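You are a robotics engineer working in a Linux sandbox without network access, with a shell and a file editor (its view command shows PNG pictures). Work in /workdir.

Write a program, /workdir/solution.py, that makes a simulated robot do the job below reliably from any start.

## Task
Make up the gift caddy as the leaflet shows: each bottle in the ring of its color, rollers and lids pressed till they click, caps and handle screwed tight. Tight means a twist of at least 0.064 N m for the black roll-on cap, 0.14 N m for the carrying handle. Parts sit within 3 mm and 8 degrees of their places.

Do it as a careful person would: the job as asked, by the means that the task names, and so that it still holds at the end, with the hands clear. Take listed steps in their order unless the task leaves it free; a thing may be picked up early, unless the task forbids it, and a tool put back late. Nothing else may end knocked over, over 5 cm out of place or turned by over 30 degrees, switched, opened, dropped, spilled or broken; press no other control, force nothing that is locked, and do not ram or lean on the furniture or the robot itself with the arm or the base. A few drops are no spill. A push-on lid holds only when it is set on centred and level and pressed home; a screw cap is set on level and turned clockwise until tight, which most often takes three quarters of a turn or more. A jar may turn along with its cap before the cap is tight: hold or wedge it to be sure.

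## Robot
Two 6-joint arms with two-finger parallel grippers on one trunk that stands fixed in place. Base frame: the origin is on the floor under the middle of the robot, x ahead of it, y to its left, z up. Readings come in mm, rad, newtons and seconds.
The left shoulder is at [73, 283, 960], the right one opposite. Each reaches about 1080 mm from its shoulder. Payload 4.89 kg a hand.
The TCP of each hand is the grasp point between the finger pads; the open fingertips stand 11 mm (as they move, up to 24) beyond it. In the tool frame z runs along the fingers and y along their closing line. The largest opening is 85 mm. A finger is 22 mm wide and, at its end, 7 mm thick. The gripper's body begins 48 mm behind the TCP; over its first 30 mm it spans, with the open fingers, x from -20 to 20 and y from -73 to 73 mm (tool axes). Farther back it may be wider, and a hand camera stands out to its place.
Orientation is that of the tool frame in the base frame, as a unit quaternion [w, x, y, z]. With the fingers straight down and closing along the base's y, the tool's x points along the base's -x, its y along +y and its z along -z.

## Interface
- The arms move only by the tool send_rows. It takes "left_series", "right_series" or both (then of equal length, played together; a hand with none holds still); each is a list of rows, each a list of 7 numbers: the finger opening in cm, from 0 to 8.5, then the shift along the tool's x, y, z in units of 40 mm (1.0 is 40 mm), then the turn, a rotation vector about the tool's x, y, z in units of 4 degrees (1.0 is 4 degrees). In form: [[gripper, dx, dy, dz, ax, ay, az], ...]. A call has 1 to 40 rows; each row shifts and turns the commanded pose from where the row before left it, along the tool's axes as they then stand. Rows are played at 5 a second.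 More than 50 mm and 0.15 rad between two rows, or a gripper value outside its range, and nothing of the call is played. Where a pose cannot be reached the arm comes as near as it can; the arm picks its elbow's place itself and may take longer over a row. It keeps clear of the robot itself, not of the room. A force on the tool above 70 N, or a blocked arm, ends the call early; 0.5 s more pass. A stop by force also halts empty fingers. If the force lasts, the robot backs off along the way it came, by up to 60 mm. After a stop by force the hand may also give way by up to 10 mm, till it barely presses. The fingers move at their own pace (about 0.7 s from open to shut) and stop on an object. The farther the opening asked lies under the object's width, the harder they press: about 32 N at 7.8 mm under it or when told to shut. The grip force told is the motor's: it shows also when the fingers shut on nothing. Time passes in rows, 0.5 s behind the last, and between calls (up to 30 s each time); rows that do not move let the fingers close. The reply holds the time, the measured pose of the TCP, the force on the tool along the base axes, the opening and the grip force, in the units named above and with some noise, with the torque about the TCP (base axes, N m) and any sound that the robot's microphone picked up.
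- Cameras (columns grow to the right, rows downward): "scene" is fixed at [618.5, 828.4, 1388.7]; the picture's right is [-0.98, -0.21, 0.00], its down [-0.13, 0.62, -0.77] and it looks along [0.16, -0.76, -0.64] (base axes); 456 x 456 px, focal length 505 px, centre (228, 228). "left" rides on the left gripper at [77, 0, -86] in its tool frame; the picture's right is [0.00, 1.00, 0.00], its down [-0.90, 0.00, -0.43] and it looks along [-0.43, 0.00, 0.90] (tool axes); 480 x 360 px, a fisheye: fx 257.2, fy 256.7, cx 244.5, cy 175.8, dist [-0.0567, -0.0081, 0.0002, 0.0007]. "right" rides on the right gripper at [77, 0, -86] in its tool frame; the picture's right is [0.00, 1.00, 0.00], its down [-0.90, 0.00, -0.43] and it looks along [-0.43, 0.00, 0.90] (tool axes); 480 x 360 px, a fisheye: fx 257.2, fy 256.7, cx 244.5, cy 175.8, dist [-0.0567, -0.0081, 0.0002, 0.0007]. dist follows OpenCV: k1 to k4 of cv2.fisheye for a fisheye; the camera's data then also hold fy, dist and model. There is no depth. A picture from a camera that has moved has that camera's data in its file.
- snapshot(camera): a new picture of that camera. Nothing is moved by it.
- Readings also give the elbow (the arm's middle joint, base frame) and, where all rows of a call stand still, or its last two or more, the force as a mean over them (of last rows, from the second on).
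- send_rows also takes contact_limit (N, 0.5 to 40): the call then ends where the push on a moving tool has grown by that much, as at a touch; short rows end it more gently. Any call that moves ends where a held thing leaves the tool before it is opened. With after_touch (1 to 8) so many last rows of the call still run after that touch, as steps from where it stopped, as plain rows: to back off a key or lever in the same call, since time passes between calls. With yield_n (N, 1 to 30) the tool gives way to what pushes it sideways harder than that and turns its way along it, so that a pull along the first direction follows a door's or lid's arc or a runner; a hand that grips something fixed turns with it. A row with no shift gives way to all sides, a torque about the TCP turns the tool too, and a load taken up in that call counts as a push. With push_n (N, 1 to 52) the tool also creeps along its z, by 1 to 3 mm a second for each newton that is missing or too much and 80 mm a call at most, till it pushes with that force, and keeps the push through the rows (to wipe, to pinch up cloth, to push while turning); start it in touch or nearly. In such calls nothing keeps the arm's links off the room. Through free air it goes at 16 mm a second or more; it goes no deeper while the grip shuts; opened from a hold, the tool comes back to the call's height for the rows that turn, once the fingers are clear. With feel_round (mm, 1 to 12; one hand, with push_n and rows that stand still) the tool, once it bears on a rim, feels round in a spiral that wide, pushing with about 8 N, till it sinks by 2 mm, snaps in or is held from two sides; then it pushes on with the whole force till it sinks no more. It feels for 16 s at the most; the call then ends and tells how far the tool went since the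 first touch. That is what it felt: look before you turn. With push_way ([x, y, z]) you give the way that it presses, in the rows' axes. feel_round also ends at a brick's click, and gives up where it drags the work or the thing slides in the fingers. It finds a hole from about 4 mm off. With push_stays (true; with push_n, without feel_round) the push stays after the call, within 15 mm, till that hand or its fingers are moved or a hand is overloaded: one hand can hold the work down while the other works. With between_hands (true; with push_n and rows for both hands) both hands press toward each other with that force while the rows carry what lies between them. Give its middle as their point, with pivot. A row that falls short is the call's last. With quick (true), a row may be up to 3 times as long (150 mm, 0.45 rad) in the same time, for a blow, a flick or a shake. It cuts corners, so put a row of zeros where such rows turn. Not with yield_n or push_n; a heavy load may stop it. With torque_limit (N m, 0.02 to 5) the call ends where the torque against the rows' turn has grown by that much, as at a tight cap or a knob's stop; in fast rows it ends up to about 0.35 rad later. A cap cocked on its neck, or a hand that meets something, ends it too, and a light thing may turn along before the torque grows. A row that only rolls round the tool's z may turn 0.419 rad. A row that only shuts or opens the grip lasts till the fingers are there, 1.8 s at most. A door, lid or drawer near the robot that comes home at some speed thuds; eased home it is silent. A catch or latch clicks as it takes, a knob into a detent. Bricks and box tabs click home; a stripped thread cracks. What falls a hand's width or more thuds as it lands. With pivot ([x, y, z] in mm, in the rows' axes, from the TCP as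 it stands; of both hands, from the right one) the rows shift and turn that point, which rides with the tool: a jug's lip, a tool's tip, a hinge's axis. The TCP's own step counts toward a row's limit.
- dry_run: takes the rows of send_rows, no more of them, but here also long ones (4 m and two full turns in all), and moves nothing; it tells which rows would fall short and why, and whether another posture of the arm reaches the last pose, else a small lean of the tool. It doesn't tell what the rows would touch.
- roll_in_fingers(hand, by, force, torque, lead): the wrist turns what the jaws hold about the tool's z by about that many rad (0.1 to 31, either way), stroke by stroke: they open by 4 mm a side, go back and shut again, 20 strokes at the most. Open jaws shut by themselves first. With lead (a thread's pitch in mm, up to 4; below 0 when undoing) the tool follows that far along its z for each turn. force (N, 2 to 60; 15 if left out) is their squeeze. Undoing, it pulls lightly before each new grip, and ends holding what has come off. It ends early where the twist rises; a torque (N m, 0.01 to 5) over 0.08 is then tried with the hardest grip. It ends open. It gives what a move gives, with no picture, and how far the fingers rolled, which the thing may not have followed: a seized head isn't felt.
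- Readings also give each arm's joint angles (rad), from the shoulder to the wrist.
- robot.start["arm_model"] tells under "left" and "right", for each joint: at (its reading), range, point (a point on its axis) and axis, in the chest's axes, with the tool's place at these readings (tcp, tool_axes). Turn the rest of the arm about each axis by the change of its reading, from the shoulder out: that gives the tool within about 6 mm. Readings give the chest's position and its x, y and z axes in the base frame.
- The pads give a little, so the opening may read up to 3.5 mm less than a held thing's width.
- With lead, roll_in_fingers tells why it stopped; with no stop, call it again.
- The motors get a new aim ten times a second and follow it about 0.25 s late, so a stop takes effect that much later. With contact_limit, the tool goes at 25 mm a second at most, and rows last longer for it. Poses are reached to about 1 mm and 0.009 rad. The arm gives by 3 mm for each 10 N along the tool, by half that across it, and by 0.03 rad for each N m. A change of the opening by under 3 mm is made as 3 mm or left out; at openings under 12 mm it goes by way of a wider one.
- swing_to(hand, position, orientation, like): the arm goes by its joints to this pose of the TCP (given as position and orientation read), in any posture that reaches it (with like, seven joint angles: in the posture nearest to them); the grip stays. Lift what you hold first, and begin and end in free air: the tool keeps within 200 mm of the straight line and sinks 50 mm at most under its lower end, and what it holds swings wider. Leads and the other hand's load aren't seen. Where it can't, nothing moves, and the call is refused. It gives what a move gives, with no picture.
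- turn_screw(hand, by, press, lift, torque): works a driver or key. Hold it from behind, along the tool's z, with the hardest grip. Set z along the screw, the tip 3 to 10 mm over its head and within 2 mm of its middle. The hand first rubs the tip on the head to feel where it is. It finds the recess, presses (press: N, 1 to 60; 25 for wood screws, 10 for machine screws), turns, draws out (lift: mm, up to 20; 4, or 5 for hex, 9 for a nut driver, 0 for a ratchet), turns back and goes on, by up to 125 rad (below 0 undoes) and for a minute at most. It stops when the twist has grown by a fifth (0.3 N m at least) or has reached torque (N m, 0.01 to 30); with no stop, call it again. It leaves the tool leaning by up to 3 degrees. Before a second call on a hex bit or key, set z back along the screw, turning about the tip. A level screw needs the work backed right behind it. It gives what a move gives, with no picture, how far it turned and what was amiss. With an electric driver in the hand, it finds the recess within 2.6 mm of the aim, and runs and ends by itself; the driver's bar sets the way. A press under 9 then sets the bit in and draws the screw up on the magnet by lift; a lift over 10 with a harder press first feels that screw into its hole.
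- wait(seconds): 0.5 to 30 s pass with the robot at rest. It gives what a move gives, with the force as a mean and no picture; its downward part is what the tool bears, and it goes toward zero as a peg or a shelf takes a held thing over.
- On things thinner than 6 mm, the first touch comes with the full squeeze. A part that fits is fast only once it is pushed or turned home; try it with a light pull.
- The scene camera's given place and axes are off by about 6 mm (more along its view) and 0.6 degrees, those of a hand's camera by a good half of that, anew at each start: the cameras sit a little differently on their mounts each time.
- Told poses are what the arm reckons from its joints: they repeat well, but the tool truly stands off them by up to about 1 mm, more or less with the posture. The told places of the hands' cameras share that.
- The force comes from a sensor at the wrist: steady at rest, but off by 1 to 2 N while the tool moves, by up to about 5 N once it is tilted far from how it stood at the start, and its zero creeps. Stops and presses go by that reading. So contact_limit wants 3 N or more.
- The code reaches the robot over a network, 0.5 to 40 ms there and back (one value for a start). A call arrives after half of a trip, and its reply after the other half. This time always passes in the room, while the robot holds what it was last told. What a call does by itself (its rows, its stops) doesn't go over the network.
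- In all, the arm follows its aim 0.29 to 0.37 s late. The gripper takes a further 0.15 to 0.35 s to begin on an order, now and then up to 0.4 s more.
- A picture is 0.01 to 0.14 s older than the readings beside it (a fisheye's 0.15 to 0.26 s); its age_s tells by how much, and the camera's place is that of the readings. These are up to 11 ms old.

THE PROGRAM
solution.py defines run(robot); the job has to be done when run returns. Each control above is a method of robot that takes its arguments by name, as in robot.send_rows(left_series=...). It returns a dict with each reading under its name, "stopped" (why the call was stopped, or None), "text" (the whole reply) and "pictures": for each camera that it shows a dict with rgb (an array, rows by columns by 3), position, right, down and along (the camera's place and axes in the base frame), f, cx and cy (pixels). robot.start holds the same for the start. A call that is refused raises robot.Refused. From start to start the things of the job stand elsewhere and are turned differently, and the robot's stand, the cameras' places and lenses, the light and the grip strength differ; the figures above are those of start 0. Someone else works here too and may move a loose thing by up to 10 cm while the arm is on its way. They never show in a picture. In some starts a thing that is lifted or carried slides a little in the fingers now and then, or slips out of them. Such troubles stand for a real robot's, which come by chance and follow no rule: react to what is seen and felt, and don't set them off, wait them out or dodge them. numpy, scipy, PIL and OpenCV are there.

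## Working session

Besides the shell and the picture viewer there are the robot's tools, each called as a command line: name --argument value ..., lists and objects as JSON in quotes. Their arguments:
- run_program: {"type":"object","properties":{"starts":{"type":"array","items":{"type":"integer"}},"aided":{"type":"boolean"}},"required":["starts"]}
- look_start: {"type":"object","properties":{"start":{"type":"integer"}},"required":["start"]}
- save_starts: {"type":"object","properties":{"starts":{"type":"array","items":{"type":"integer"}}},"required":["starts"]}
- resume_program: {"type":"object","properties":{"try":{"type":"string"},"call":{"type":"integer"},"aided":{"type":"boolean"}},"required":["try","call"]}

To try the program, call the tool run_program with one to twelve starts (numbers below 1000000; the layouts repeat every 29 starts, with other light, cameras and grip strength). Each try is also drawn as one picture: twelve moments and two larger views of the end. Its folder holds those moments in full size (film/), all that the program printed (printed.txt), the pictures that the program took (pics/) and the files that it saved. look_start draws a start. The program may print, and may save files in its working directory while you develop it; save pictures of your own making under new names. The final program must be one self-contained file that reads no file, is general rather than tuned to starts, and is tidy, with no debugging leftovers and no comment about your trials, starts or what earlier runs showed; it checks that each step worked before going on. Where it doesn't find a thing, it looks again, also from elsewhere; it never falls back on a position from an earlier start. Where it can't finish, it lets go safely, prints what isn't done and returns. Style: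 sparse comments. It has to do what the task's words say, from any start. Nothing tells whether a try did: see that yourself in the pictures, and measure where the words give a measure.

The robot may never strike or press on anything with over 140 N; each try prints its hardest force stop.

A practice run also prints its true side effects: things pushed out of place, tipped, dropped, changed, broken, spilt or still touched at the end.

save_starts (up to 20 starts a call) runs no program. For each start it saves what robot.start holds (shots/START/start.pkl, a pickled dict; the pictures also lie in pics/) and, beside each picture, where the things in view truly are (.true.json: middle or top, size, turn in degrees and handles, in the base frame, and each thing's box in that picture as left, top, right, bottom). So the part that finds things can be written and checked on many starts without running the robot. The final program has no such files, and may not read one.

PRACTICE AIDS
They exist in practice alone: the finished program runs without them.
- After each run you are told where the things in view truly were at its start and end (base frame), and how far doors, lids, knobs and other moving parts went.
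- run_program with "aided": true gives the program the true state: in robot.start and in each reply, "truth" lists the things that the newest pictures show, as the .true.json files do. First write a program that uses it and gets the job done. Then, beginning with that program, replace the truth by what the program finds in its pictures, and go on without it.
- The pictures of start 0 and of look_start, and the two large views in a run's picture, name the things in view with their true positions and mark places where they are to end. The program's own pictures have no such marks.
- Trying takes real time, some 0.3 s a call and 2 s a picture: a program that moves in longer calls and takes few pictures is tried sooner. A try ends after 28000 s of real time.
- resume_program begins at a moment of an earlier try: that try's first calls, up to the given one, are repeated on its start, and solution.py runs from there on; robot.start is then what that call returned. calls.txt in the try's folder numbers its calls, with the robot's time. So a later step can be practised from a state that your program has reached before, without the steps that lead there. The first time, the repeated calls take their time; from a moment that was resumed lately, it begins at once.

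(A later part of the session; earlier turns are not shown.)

View /workdir/runs/035_start150/film.png

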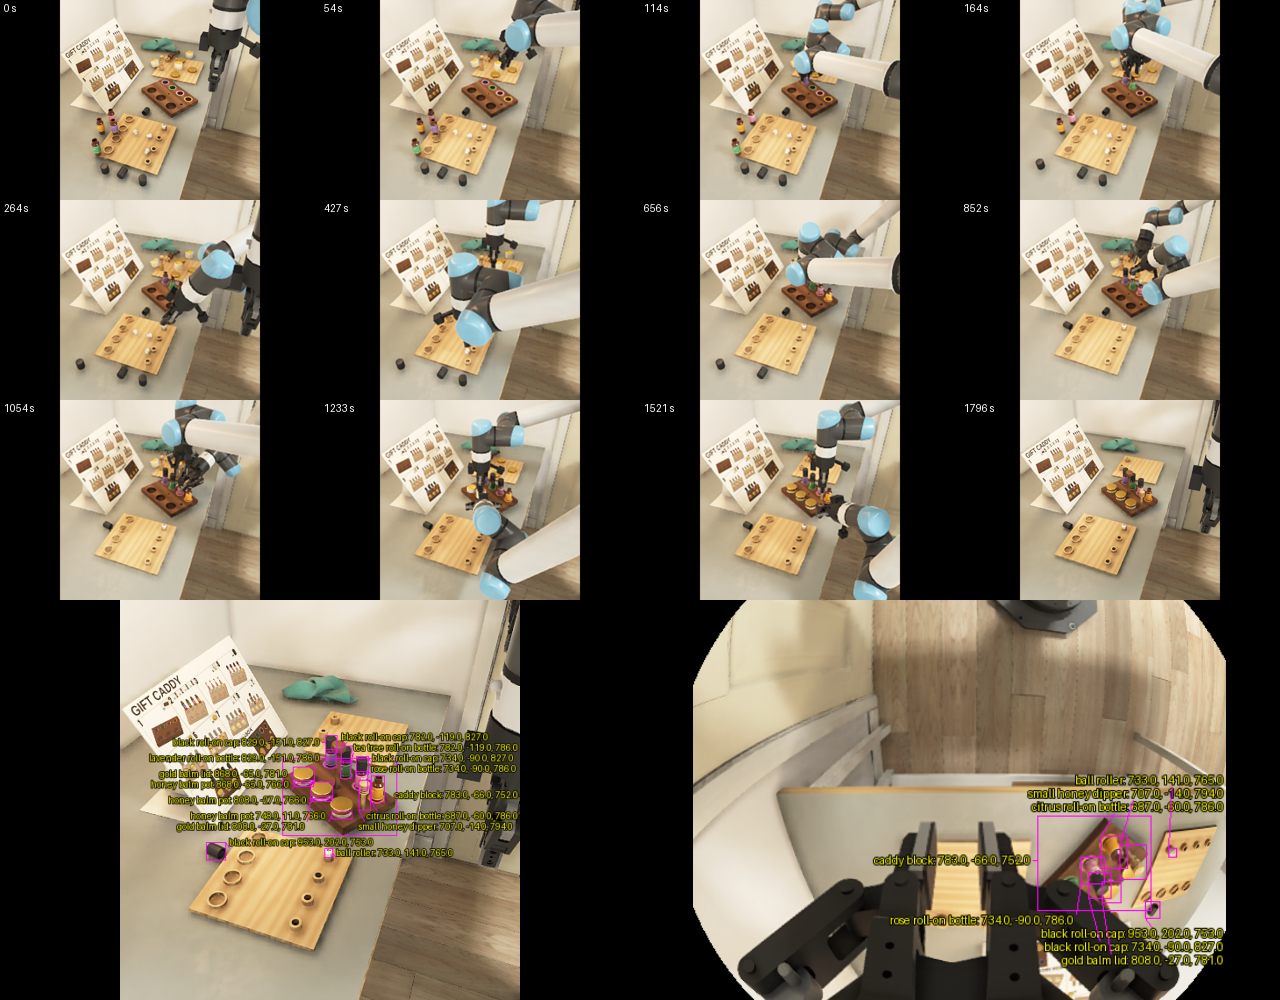

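```bash
cd /workdir; ls runs/035_start155; ls runs/035_start155/film; ls runs/035_start155/pics | wc -l; head -c 1500 runs/035_start155/calls.txt; echo; df -h /workdir | tail -1; cat dev/harness.py
```

```text
calls.txt
film
film.png
pics
printed.txt
solution.py
00_0s.png
01_50s.png
02_114s.png
03_184s.png
04_294s.png
05_463s.png
06_754s.png
07_930s.png
08_1147s.png
09_1415s.png
10_1740s.png
11_2061s.png
548
1 2.0 s send_rows
2 2.1 s snapshot
3 4.6 s send_rows
4 4.6 s snapshot
5 7.1 s send_rows
6 7.2 s snapshot
7 9.6 s send_rows
8 9.7 s snapshot
9 12.2 s send_rows
10 12.2 s snapshot
11 14.7 s send_rows
12 14.8 s snapshot
13 17.9 s send_rows
14 17.9 s snapshot
15 20.0 s send_rows
16 20.1 s snapshot
17 23.1 s send_rows
18 23.2 s snapshot
19 25.6 s send_rows
20 25.7 s snapshot
21 28.2 s send_rows
22 28.2 s snapshot
23 30.7 s send_rows
24 30.7 s snapshot
25 34.7 s send_rows
26 34.7 s snapshot
27 38.4 s send_rows
28 38.4 s snapshot
29 43.7 s send_rows
30 43.7 s snapshot
31 47.6 s send_rows
32 49.6 s send_rows
33 49.6 s snapshot
34 53.3 s send_rows
35 53.3 s snapshot
36 59.2 s send_rows
37 59.2 s snapshot
38 73.3 s send_rows
39 73.4 s snapshot
40 77.1 s send_rows
41 77.1 s snapshot
42 78.9 s send_rows
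43 79.0 s snapshot
44 80.5 s send_rows
45 81.7 s send_rows
46 84.1 s send_rows
47 86.3 s send_rows
48 89.1 s send_rows
49 94.1 s send_rows
50 98.4 s send_rows
51 98.5 s snapshot
52 98.6 s snapshot
53 98.7 s snapshot
54 100.2 s send_rows
55 101.4 s send_rows
56 101.4 s snapshot
57 101.5 s snapshot
58 103.0 s send_rows
59 104.2 s send_rows
60 105.4 s send_rows
61 107.5 s send_rows
62 109.8 s send_rows
63 111.5 s send_rows
64 113.7 s send_rows
65 113.7 s snapshot
66 113.8 s snapshot
67 117.8 s send_rows
68 117.9 s snapshot
69 121.4 s send_rows
70 121.4 s snapshot
71 126.0 s send_rows
72 126.0 s snapshot
73 127.5 s send_rows
74 128.7 s send_rows
75 131.3 s send_rows
76 133.7 s send_rows
77 13
/dev/vda        252G   16G   66G  20% /
# ---- development harness
import pickle,time,traceback,sys
BLIND=False; UPTO=None; RESUME=None; TEST=None
OUT=open('log.txt','w'); LOG=[]; JOB=[None]; T0=time.time()
def say(*a): print('%6.1f'%JOB[0].link.readings['t'],*[np.round(x,2).tolist() if isinstance(x,(np.ndarray,np.floating)) else x for x in a],flush=True,file=OUT)
_uid=itertools.count()
def dumpthing(t):
    if t is None: return None
    if not hasattr(t,'uid'): t.uid=next(_uid)
    return (t.kind,t.p.copy(),t.R.copy(),t.colour,t.uid)
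def model():
    j=JOB[0]; s=j.scene
    return dict(caddy=dumpthing(s.caddy),boards=[*map(dumpthing,s.boards)],leaflet=dumpthing(s.leaflet),loose=[*map(dumpthing,s.loose)],seated={tuple(k):v.copy() for k,v in s.seated.items()},
        loads={h.name:dumpthing(h.load) for h in j.hands},mounts={h.name:(h.mount.p.copy(),h.mount.R.copy()) for h in j.hands},done=[tuple(k) for k in j.done],bounds=s.bounds,bare=s.bare)
def event(what,**k): LOG.append(dict(event=what,t=JOB[0].link.readings['t'],model=model(),state={k:v for k,v in JOB[0].link.readings.items() if k not in('pictures','text','truth')},**k))
def _look(self):
    st={k:v for k,v in self.link.readings.items() if k not in('pictures','text','truth')}
    r=self.link.call('snapshot',camera=self.name); pic=r['pictures'][self.name]; d=dict(pic); d.pop('rgb')
    tag=[f.name for f in traceback.extract_stack()[:-1] if f.name in('survey','find','fetch','pick','insert','confirm','press','screw','regain_caddy','put_down','audit')]
    LOG.append(dict(d,event='look',hand=self.name,tag=tag[-1] if tag else '',n=r.get('taken'),t=st['t'],state=st,model=model(),truth=r.get('truth')))
    return View(pic,self.mount)
Hand.look=_look
def wrap(cls,name,before=None,after=None):
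    old=getattr(cls,name)
    def new(self,*a,**k):
        b=before(self,*a,**k) if before else None
        r=old(self,*a,**k)
        if after: after(self,b,r,*a,**k)
        return r
    setattr(cls,name,new)
def lean_of(R): return round(float(np.degrees(np.arccos(np.clip(-R[2,2],-1,1)))))
wrap(Job,'advance',lambda s,site:event('advance',site=tuple(site)) or say('--',title(site),site.at,'real %.0f cpu %.0f'%(time.time()-T0,time.process_time())))
wrap(Job,'pick',lambda s,h,part,p,R,w:(say('pick',h.name,part.kind,np.round(part.middle,1),part.axis,'lean',lean_of(R),'open',h.opening),event('pick',hand=h.name,part=dumpthing(part))),lambda s,b,r,h,*a:say(' got',h.width))
wrap(Job,'let_go',lambda s,h,o:event('let_go',hand=h.name))
wrap(Job,'put_down',None,lambda s,b,r,h,site:say('put down',np.round(list(s.scene.loose)[-1].middle),list(s.scene.loose)[-1].axis))
wrap(Job,'recover',lambda s,t:(say('TROUBLE',t),event('trouble',text=str(t))))
_print=print
def print(*a,**k):
    if 'file' in k or 'trying again' not in str(a[0]): _print(*a,**k)
wrap(Job,'survey',None,lambda s,b,r,*a:(say('survey',s.scene.caddy.p,{k:sum(p.kind==k for p in s.scene.loose) for k in PARTS},[(b.kind,np.round(b.p[:2])) for b in s.scene.boards],s.scene.leaflet and np.round(s.scene.leaflet.p),'wall',s.scene.bounds['p'][2,1]+s.scene.bounds['half'][2,1],s.scene.bounds['p'][1,0]-s.scene.bounds['half'][1,0],[h.mount.p.round(1) for h in s.hands]),event('survey')))
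wrap(Job,'gauge',lambda s,h,site,v:(h.load,s.scene.seat(site).p),lambda s,b,r,h,site,v:(say(' gauge dp',h.load.p-b[0].p,'da %.1f'%np.degrees(np.arccos(np.clip(h.load.axis@b[0].axis,-1,1))),'target',(r-b[1])[:2],'agree',np.array([agreement(t,[u]) for t in(h.carried(),s.scene.caddy) for u in v])),event('gauge',hand=h.name,site=tuple(site),wmount=(v[1].mount.p,v[1].mount.R))))
TW=[]
wrap(Hand,'twist',None,lambda s,b,r,*a:TW.append('%.0f'%(100*r)))
wrap(Job,'stroke',lambda *a:TW.clear(),lambda s,b,r,h,site,*a:say('  stroke %.1f+%.2f'%(s.turned[site],r[0]),'twist %.2f drift %.2f'%r[1:],' '.join(TW),'z %.1f'%h.measured()[0][2]))
wrap(Job,'screw_plan',None,lambda s,b,r,site:say(' screw',r[0].name,'lean',lean_of(r[1].grasp.R),'stroke %.1f'%(r[1].first-r[1].last),'hold',r[2] and lean_of(r[2].R)))
def conf(s,site,views,height,*a):
    seen=fit(s.scene.seat(site,height),views,slack((1,1,2),.03),(8,6,4,3,2)); say(' confirm',site.kind,seen.middle-s.scene.seat(site,height).middle,'tilt %.1f'%np.degrees(np.arccos(min(1,seen.axis[2]))),'agree %.2f merit %.2f'%(agreement(seen,views),merit(seen,views)))
wrap(Job,'confirm',conf)
_call=Link.call
def call(self,control,**k):
    r=_call(self,control,**k); self.n=getattr(self,'n',0)+1
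    if control!='snapshot':
        h=[h for h in HANDS if h+'_series' in k][0]; f=sys._getframe(1); names=[]
        while f: names.append(f.f_code.co_name); f=f.f_back
        fine=names[2]=='press' and 'travel' not in names or names[2] in('probe','put_down') and 'travel' not in names
        if r['stopped'] or r.get('heard') or fine: say('   #%d'%self.n,names[2],h[0],r[h+'_position'],'F',r.get(h+'_mean force',r[h+'_force']),'Tz',r[h+'_torque'][2],'w',r[h+'_gripper_width'],r.get('heard') or '',(r['stopped'] or '')[:70])
    return r
Link.call=call
def run(robot):
    if BLIND:
        Job.read_load=lambda s,h,v:event('read_load',hand=h.name); Job.confirm=lambda s,site,*a:SEATS[site.kind].home
        def gauge(s,h,site,v):
            s.scene.track_caddy(v); event('gauge',hand=h.name,site=tuple(site)); return s.scene.seat(site).p*[1,1,0]
        Job.gauge=gauge
    if RESUME:
        def unplain(x):
            if isinstance(x,tuple) and x and x[0]=='nd': return np.frombuffer(x[3],np.dtype(x[1])).reshape(x[2]).copy()
            if isinstance(x,dict): return {k:unplain(v) for k,v in x.items()}
            return type(x)(map(unplain,x)) if isinstance(x,(list,tuple)) else x
        m,more,st=unplain(pickle.loads(lzma.decompress(base64.b85decode(RESUME))))
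        for k,v in {**st,**more}.items(): robot.start.setdefault(k,v)
    job=JOB[0]=Job(robot)
    if RESUME:
        s=job.scene; thing=lambda a:a and Thing(*a[:4]); s.caddy=thing(m['caddy']); s.boards=[*map(thing,m['boards'])]; s.leaflet=thing(m['leaflet']); s.loose={thing(a):1. for a in m['loose']}
        s.seated={Site(*k):v for k,v in m['seated'].items()}; s.bounds=m['bounds']; s.bare=m['bare']; job.done={Site(*k) for k in m['done']}; job.turned={k:0. for k in s.seated}
        for h in job.hands:
            h.load=thing(m['loads'][h.name]); h.mount.p,h.mount.R=m['mounts'][h.name]
            if h.load: h.opening=h.width-8
        job.survey=lambda *a:event('survey')
    if TEST: job.work=lambda:TEST(job)
    if UPTO:
        old=job.next_site; job.next_site=lambda kind:old(kind) if kind in UPTO else None
    try:
        try: job.work()
        except Exception: traceback.print_exc(file=sys.stdout)
        job.finish()
    finally:
        _print([e['text'] for e in LOG if e['event']=='trouble'][:6].__repr__()[:300]); event('end'); pickle.dump(LOG,open('log.pkl','wb')); say('real %.0f cpu %.0f'%(time.time()-T0,time.process_time()))
```

```bash
cd /workdir; ls runs/035_start150/pics | head -12; cat runs/035_start150/pics/00[1-9]*.json | head -c 900; echo; cat src/c_vision.py
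```

```text
000_left.json
000_left.png
000_right.json
000_right.png
000_scene.json
000_scene.png
002_left.json
002_left.png
005_left.json
005_left.png
007_left.json
007_left.png
{"position": [600.6, 379.6, 1056.1], "right": [-0.38, 0.925, -0.002], "down": [0.8345, 0.3438, 0.4308], "along": [0.3991, 0.1619, -0.9025], "f": 257.2, "cx": 244.5, "cy": 175.8, "fy": 256.7, "dist": [-0.0567, -0.0081, 0.0002, 0.0007], "model": "fisheye", "age_s": 0.177}{"position": [788.9, 340.3, 1055.8], "right": [-0.9237, 0.383, 0.0076], "down": [0.3489, 0.8329, 0.4296], "along": [0.1583, 0.3994, -0.903], "f": 257.2, "cx": 244.5, "cy": 175.8, "fy": 256.7, "dist": [-0.0567, -0.0081, 0.0002, 0.0007], "model": "fisheye", "age_s": 0.184}{"position": [781.7, 280.8, 1018.3], "right": [-0.3799, 0.925, -0.0044], "down": [0.7013, 0.2911, 0.6508], "along": [0.6033, 0.2441, -0.7593], "f": 257.2, "cx": 244.5, "cy": 175.8, "fy": 256.7, "dist": [-0.0567, -0.0081, 0.0002, 0.0007], "model": "fisheye", "age_s": 0.185}
# ---------------------------------------------------------------- seeing

PIXEL = 1 / 257


@lru_cache
def nets():
    """The layers of the three nets. Each is stored as its shape, a scale and a bias for each output, and a byte a weight."""
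    data, layers = io.BytesIO(lzma.decompress(base64.b85decode("".join(WEIGHTS.split())))), []
    while head := data.read(4):
        inputs, outputs = map(int, np.frombuffer(head, "<u2"))
        scale, bias = np.frombuffer(data.read(8 * outputs), "<f4").reshape(2, outputs)
        layers.append((np.frombuffer(data.read(inputs * outputs), "i1").reshape(inputs, outputs) * scale, bias))
    return layers[:19], layers[19:32], layers[32:]


def convolve(x, layers):
    weights, bias = next(layers)
    if len(weights) > x.shape[2]:
        rows, columns, _ = x.shape
        x = np.pad(x, ((1, 1), (1, 1), (0, 0)))
        x = np.concatenate([x[i:i + rows, j:j + columns] for i in range(3) for j in range(3)], 2)
    return (x.reshape(-1, len(weights)) @ weights + bias).reshape(*x.shape[:2], -1)


def refine(x, layers):
    x = np.maximum(x, 0)
    return x + np.maximum(convolve(x, layers), 0)


def encode(x, layers, depth):
    levels = []
    for _ in range(depth):
        x = refine(convolve(np.concatenate([x[i::2, j::2] for i in (0, 1) for j in (0, 1)], 2), layers), layers)
        levels.append(x)
    return levels


def segment(rgb):
    """A small U-Net: for each channel, the share of each 2 x 2 pixels that shows it, from 0 to 255."""
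    layers, (rows, columns, _) = iter(nets()[0]), rgb.shape
    *levels, x = encode(np.pad(rgb, ((0, -rows % 32), (0, -columns % 32), (0, 0))).astype(np.float32) / 64 - 2, layers, 5)
    for skipped in levels[::-1]:
        x = refine(skipped + convolve(x, layers).repeat(2, 0).repeat(2, 1), layers)
    shares = 255 / (1 + np.exp(-np.clip(convolve(x, layers)[:rows // 2, :columns // 2], -20, 20)))
    return {name: np.rint(shares[..., i]).astype(np.uint8) for i, name in enumerate(CHANNELS)}


def cutout(view, point, right, down):
    """64 x 64 pixels round a point. Right and down are the steps in space from one to the next."""
    steps = np.arange(64)[:, None] - 31.5
    at = view.pixels(point + steps * right + steps[:, None] * down)
    crop = cv2.remap(view.rgb, at.astype(np.float32), None, cv2.INTER_CUBIC).astype(np.float32)
    return (crop - 0.7 * crop.mean((0, 1))) / 48


def judge(net, crop):
    layers = iter(nets()[net])
    return convolve(encode(crop, layers, 6)[-1], layers)[0, 0]


Sighting = namedtuple("Sighting", "shift axis shift_spread axis_spread")


def sight_roller(point, view):
    """The second net: how far a roller lies beside the line of sight to a point, and its axis. It looks both ways up."""
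    frame = upright(unit(point - view.eye))
    crop = cutout(view, point, *0.6 * frame.T[:2])
    mean = np.mean([judge(1, crop[::way, ::way]) * np.r_[[way] * 4, 1, 1, 1] for way in (1, -1)], 0)
    return Sighting(frame[:, :2] @ mean[:2], frame @ unit(mean[2:5]), *np.exp(mean[5:]))


def exposure(part, view):
    """The share of a part that a view shows."""
    return view.read(part.at(SHAPES[part.kind][0].inner), part.kind)[0].mean()


def pointing(part, views):
    """The third net: how surely a bottle or cap points the way that its pose says. A clear view gives 5 or -5."""
    if part.kind not in ("bottle", "cap"):
        return np.inf
    vote = 0.0
    for view in views:
        sight = unit(part.middle - view.eye)
        nearer = -np.copysign(1, dot(part.axis, sight))
        right = nearer * unit(np.cross(sight, part.axis)) * LENGTH[part.kind] / 48
        crop = cutout(view, part.middle, right, np.cross(sight, right))
        weight = (exposure(part, view) * min(1, 230 / norm(part.middle - view.eye))) ** 2
        vote += weight * nearer * (judge(2, crop) + judge(2, crop[:, ::-1]))[0] / 2
    return vote


class View:
    """A picture of a hand's camera. The mount is the camera's true pose, seen from its told one."""

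    def __init__(self, picture, mount):
        self.mount, self.rgb = mount, np.ascontiguousarray(picture["rgb"])
        axes = np.column_stack([picture[name] for name in ("right", "down", "along")])
        self.told = np.array(picture["position"], float), Rotation.from_matrix(axes).as_matrix()
        self.focal, self.centre = np.array([picture["f"], picture["fy"]]), np.array([picture["cx"], picture["cy"]])
        self.bend = np.r_[picture["dist"][::-1], 1]
        self.maps = segment(self.rgb)
        self.maps.update(colour=self.either(COLOURS), cover=self.either(PARTS + ("robot",)))

    def either(self, channels):
        return np.minimum(sum(self.maps[name].astype(int) for name in channels), 255).astype(np.uint8)

    @property
    def eye(self):
        return self.told[0] + self.told[1] @ self.mount.p

    @property
    def axes(self):
        return self.told[1] @ self.mount.R

    def pixels(self, points):
        seen = (points - self.eye) @ self.axes
        off = np.hypot(seen[..., 0], seen[..., 1]) + 1e-9
        angle = np.minimum(np.arctan2(off, seen[..., 2]), 1.6)
        return seen[..., :2] * (angle * np.polyval(self.bend, angle ** 2) / off)[..., None] * self.focal + self.centre

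    def rays(self, pixels):
        flat = (np.asarray(pixels, float) - self.centre) / self.focal
        angle = off = norm(flat)[..., None] + 1e-9
        for _ in range(8):
            angle = off / np.polyval(self.bend, np.minimum(angle, 1.5) ** 2)
        return np.concatenate([flat * np.sin(angle) / off, np.cos(angle)], -1) @ self.axes.T

    def read(self, points, *channels):
        """The channels' shares at these points. What lies off the picture counts as covered."""
        at = (self.pixels(points) / 2 - 0.25).astype(np.float32).reshape(-1, points.shape[-2], 2)
        return [cv2.remap(self.maps[name], at, None, cv2.INTER_LINEAR, borderValue=255 * (name == "cover"))
                .reshape(points.shape[:-1]) / 255 for name in channels]


def shows(patch, p, R, eye):
    """Whether the patch, at one or many poses, faces the eye well enough."""
    sight = unit(eye - p - R @ patch.inner.mean(0))
    return patch.facing * dot(sight, R[..., 2]) > 0.25 * abs(patch.facing) - 1e-9


def outline(thing, patch, eye):
    """Points on the patch's outline as the eye sees it, with the outward normals there."""
    hulls = []
    for piece in patch.pieces:
        corners = thing.at(piece) - eye
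        seen = corners @ upright(unit(corners.mean(0)))
        if seen[:, 2].min() > 5:
            order = cv2.convexHull((seen[:, :2] / seen[:, 2:]).astype(np.float32), returnPoints=False)[:, 0]
            corners = corners[np.r_[order, order[0]]]
            hulls.append((corners, unit(np.cross(corners[1:], corners[:-1]))))
    points, normals = [np.zeros((0, 3))], [np.zeros((0, 3))]
    for corners, sides in hulls:
        run = np.r_[0, np.cumsum(norm(np.diff(unit(corners), axis=0)))]
        count = int(np.clip(run[-1] / PIXEL / 3, 10, 80))
        at = np.interp((np.arange(count) + 0.5) / count * run[-1], run, np.arange(len(run)))
        side = at.astype(int)
        spots = corners[side] + (at - side)[:, None] * (corners[side + 1] - corners[side])
        free = spots[:, 2] + eye[2] > thing.hidden_below
        for _, others in hulls:
            if others is not sides:
                free &= ((spots + 0.5 * sides[side]) @ others.T).max(1) > 0
        points.append(spots[free] + eye)
        normals.append(sides[side][free])
    return np.vstack(points), np.vstack(normals)


Edges = namedtuple("Edges", "points normals miss pixel found hidden")


def edges(thing, view, reach):
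    """For each outline point, how many pixels farther out the picture's edge lies."""
    steps, rows = np.arange(-reach - 2, reach + 3), [(*np.zeros((2, 0, 3)), *np.zeros((4, 0), bool))]
    for part in SHAPES[thing.kind]:
        points, normals = outline(thing, part, view.eye) if shows(part, thing.p, thing.R, view.eye) else ((), ())
        if not len(points):
            continue
        pixel = norm(points - view.eye) * PIXEL
        lines = points[:, None] + (normals * pixel[:, None])[:, None] * steps[:, None]
        share, cover, own = view.read(lines, part.channel, "cover", SHAPES[thing.kind][0].channel)
        if thing.kind in PARTS:
            cover = cover - own
        elif thing.kind == "pad":
            cover = cover - view.read(lines, "robot")[0]
        falls = (share[:, 1:-2] >= 0.5) & (share[:, 2:-1] < 0.5)
        i, j = np.arange(len(points)), 1 + np.where(falls, abs(steps[1:-2] + 0.5), np.inf).argmin(1)
        found = falls.any(1)
        miss = steps[j] + (share[i, j] - 0.5) / np.maximum(share[i, j] - share[i, j + 1], 0.01)
        hidden = np.where(found, cover[i, j + 2], cover[:, reach + 2]) > 0.5
        rows.append((points, normals, np.where(found, miss, reach), pixel, found, hidden))
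    return Edges(*map(np.concatenate, zip(*rows)))


def slack(shift, tilt, spin=None):
    """How firmly a pose is known: its spread in mm and rad, as weights."""
    spread = np.r_[np.broadcast_to(shift, 3), tilt, tilt, tilt if spin is None else spin]
    return np.diag(spread ** -2.0)


LOOSE = slack(30, 1.0)
ON_TABLE = slack((50, 50, 0.7), 1e-4, 1.0)
FIXED = slack(1e-3, 1e-5)
MOUNT = slack((4, 4, 7), 0.008)


def misses(thing, view, reach):
    """Points of the thing, each with a direction, how far along it the view puts the point, and a weight."""
    if thing.kind == "roller":
        # The axis is told by a point far out on it. Edges are many and err together, so these few weigh more.
        seen, lever, sides = sight_roller(thing.middle, view), 1000, np.array(across(unit(thing.middle - view.eye)))
        normals, angle = np.array(across(thing.axis)), np.arccos(np.clip(dot(seen.axis, thing.axis), -1, 1))
        spreads = np.repeat([seen.shift_spread, lever * seen.axis_spread], 2)
        return (thing.middle + np.outer([0, 0, lever, lever], thing.axis), np.vstack([sides, normals]),
                np.r_[sides @ seen.shift, lever * angle * unit(normals @ seen.axis)],
                4 / spreads ** 2 / (1 + (seen.axis_spread / 0.15) ** 4))
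    seen = edges(thing, view, reach)
    weights = seen.found * np.where(seen.hidden, 0.15, 1) / (1 + (seen.miss / (0.4 * reach)) ** 2) ** 2
    return seen.points, seen.normals, seen.miss * seen.pixel, weights / seen.pixel ** 2


def adjust(priors, pairs, reaches):
    """Moves things and mounts till the things of the (thing, view) pairs lie where the views show them.

    The priors tell what may move, and how firmly it is held to its present pose.
    """
    slot = {thing: np.arange(6) + 6 * i for i, thing in enumerate(priors)}
    first = {thing: (thing.middle, thing.R) for thing in priors}
    for reach in reaches:
        normal = block_diag(*priors.values())
        pull = normal @ np.concatenate([np.r_[middle - thing.middle, turn_of(R @ thing.R.T)]
                                        for thing, (middle, R) in first.items()])
        for thing, view in pairs:
            points, normals, miss, weights = misses(thing, view, reach)
            index, slopes = slot[thing], [normals, np.cross(points - thing.middle, normals)]
            if view.mount in slot:
                index = np.r_[index, slot[view.mount]]
                slopes += [-normals @ view.axes, np.cross(normals, points - view.eye) @ view.axes]
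            slopes = np.hstack(slopes)
            normal[np.ix_(index, index)] += slopes.T * weights @ slopes
            pull[index] += slopes.T * weights @ miss
        step = np.linalg.solve(normal, pull)
        for thing in priors:
            change, middle = step[slot[thing]], thing.middle
            thing.R = turn(change[3:]) @ thing.R
            thing.p = thing.p + middle + change[:3] - thing.middle


def fit(thing, views, prior=LOOSE, reaches=(8, 6, 4, 3, 2, 2)):
    adjust({thing: prior}, [(thing, view) for view in views], reaches)
    return thing


def support(thing, view):
    """How many uncovered outline points lie on an edge, and how many there are. A roller goes by its area."""
    if thing.kind == "roller":
        share, cover = np.mean(view.read(thing.at(SHAPES["roller"][0].inner), "roller", "cover"), 1)
        seen = sight_roller(thing.middle, view)
        doubt = (norm(seen.shift) / 3) ** 4 + (norm(seen.axis - thing.axis) / 0.5) ** 4 + (seen.axis_spread / 0.25) ** 4
        return 40 * share / (1 + doubt), 40 * (1 - cover + share)
    seen = edges(thing, view, 3)
    good = seen.found / (1 + (seen.miss / 1.5) ** 4)
    return (good * ~seen.hidden).sum(), (~seen.hidden).sum()


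def agreement(thing, views):
    good, count = np.sum([support(thing, view) for view in views], 0)
    return good / (count + 6)


def likeness(kind, p, R, views):
    """A quick score of many poses, by what shows at points inside the thing."""
    total = np.zeros(len(p))
    for part in SHAPES[kind]:
        points = p[:, None] + part.inner @ np.swapaxes(R, 1, 2)
        for view in views:
            share, cover, own = view.read(points, part.channel, "cover", SHAPES[kind][0].channel)
            cover = np.maximum(cover - own * (kind in PARTS), 0)
            total += (2 * share + np.minimum(cover, 1 - share) - 1).mean(1) * shows(part, p, R, view.eye) * (
                1 if part is SHAPES[kind][0] else 0.3)
    return total


def blobs(view, channel, known):
    """The rays through the patches of a channel that the known things do not explain."""
    mask = (view.maps[channel] > 127).astype(np.uint8)
    for thing in known:
        for piece in SHAPES[thing.kind][0].pieces:
            hull = cv2.convexHull(np.rint(view.pixels(thing.at(piece)) / 2).astype(np.int32))
            cv2.fillConvexPoly(mask, hull, 0)
            cv2.polylines(mask, [hull], True, 0, 2)
    _, _, boxes, centres = cv2.connectedComponentsWithStats(mask)
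    return [(box[4], view.rays(centre * 2 + 0.5)) for box, centre in zip(boxes[1:], centres[1:]) if box[4] > 10]


AXES = np.array([upright(heading(yaw) * np.sin(tilt) + UP * np.cos(tilt))
                 for tilt, count in ((0, 1), (20, 6), (62, 12), (90, 24), (125, 8), (180, 1))
                 for tilt in [rad(tilt)] for yaw in np.arange(count) * 2 * np.pi / count])


def flipped(thing):
    return thing.moved(thing.at([0, 0, LENGTH[thing.kind]]), upright(-thing.axis))


def facing(point, views, most=6):
    """The nearest views in which nothing of the robot hides the point."""
    point = np.asarray(point, float)[None]
    clear = [view for view in views if view.read(point, "cover", "robot")[1][0] < 0.5
             and dot(unit(point[0] - view.eye), view.axes[:, 2]) > 0.6
             and (abs(view.pixels(point[0]) - view.centre) < view.centre).all()]
    return sorted(clear, key=lambda view: norm(view.eye - point[0]))[:most]


def presence(thing, views):
    """From -1, where the views show nothing of the thing, to 1 and over. What is covered counts neither way."""
    return likeness(thing.kind, thing.p[None], thing.R[None], views)[0] / len(views)


def merit(thing, views):
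    return agreement(thing, views) + presence(thing, views) / 2


def part_near(kind, middles, views):
    """The pose that best explains the views among those round the given middles."""
    middles = np.asarray(middles)
    for spread in (RADIUS[kind] / 2 + LENGTH[kind] / 8, 0):
        R = np.tile(AXES, (len(middles), 1, 1))
        p = middles.repeat(len(AXES), 0) - R[..., 2] * LENGTH[kind] / 2
        score = likeness(kind, p, R, views)
        best = score.argmax()
        steps = np.array(list(itertools.product((-1, 0, 1), (-1, 0, 1), [0])))
        middles = p[best] + R[best, :, 2] * LENGTH[kind] / 2 + steps * spread
    tries = []
    for i in np.argsort(-score):
        if len(tries) < 3 and all(abs(dot(R[i, :, 2], other.axis)) < 0.85 for other in tries):
            tries.append(Thing(kind, p[i], R[i]))
    best = max((fit(thing, views, reaches=(10, 7, 5, 3)) for thing in tries), key=lambda thing: merit(thing, views))
    return max((fit(thing, views) for thing in (best, flipped(best))), key=lambda thing: merit(thing, views))


def overlap(thing, other):
    if thing.kind != other.kind:
        return False
    return norm(thing.middle - other.middle) < max(RADIUS[thing.kind] * 1.2, LENGTH[thing.kind] / 4)


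def find_parts(kind, views, known=(), wanted=lambda point: True):
    """All parts of a kind that at least two views agree on, with their merits."""
    found, tried = {}, []
    while True:
        leads = []
        for view in views:
            for area, ray in blobs(view, kind, [*known, *found]):
                line = view.eye + ray * ((TABLE + np.arange(8, 40 + LENGTH[kind], 7) - view.eye[2]) / ray[2])[:, None]
                if ray[2] < -0.3 and wanted(line[2]) and all(norm(line - point).min() > 8 for point in tried):
                    leads.append((area * min(norm(line[2] - view.eye), 300) ** 2, line))
        if not leads or len(tried) > 40:
            return found
        line = max(leads, key=lambda lead: lead[0])[1]
        tried.append(line[2])
        near = facing(line[2], views)
        if len(near) < 2:
            continue
        thing = part_near(kind, line, near)
        witnesses = sum(good > 0.5 * count > 3 for good, count in (support(thing, view) for view in near))
        if witnesses > 1 and thing.middle[2] > TABLE and not any(overlap(thing, other) for other in [*known, *found]):
            found[thing] = merit(thing, near)


def colour_votes(points, views):
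    return sum(np.mean(view.read(points, *COLOURS), 1) for view in views)


def find_flat(kind, views, within):
    """A thing that stands flat on the table, searched for over a box of x and y."""
    spacing, count = 30, 24
    (x0, x1), (y0, y1) = within
    places = np.array(list(itertools.product(np.arange(x0, x1, spacing), np.arange(y0, y1, spacing), [TABLE])))
    turns = turn(UP * (np.arange(count) * 2 * np.pi / count)[:, None])
    own = SHAPES[kind][0]
    corners = np.vstack(own.pieces)
    probes = np.vstack([corners * [0.8, 0.8, 1], corners * [0.8, 0, 1], corners * [0, 0.8, 1], own.inner])
    score = sum(view.read(places[:, None] + probes * [0.6, 0.6, 1], own.channel)[0].mean(1) for view in views)
    places = places[np.argsort(-score)[:25]]
    p, R = places.repeat(count, 0), np.tile(turns, (len(places), 1, 1))
    score = sum(view.read(p[:, None] + probes @ np.swapaxes(R, 1, 2), own.channel)[0].mean(1) for view in views)
    first = fit(Thing(kind, p[score.argmax()], R[score.argmax()]), views, ON_TABLE, (30, 20, 14, 10))
    tries = [fit(first.moved(first.p, first.R @ quarter), views, ON_TABLE, (20, 14, 10, 6, 4, 3))
             for quarter in turns[::count // 4]]
    return max(tries, key=lambda thing: merit(thing, views))
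```

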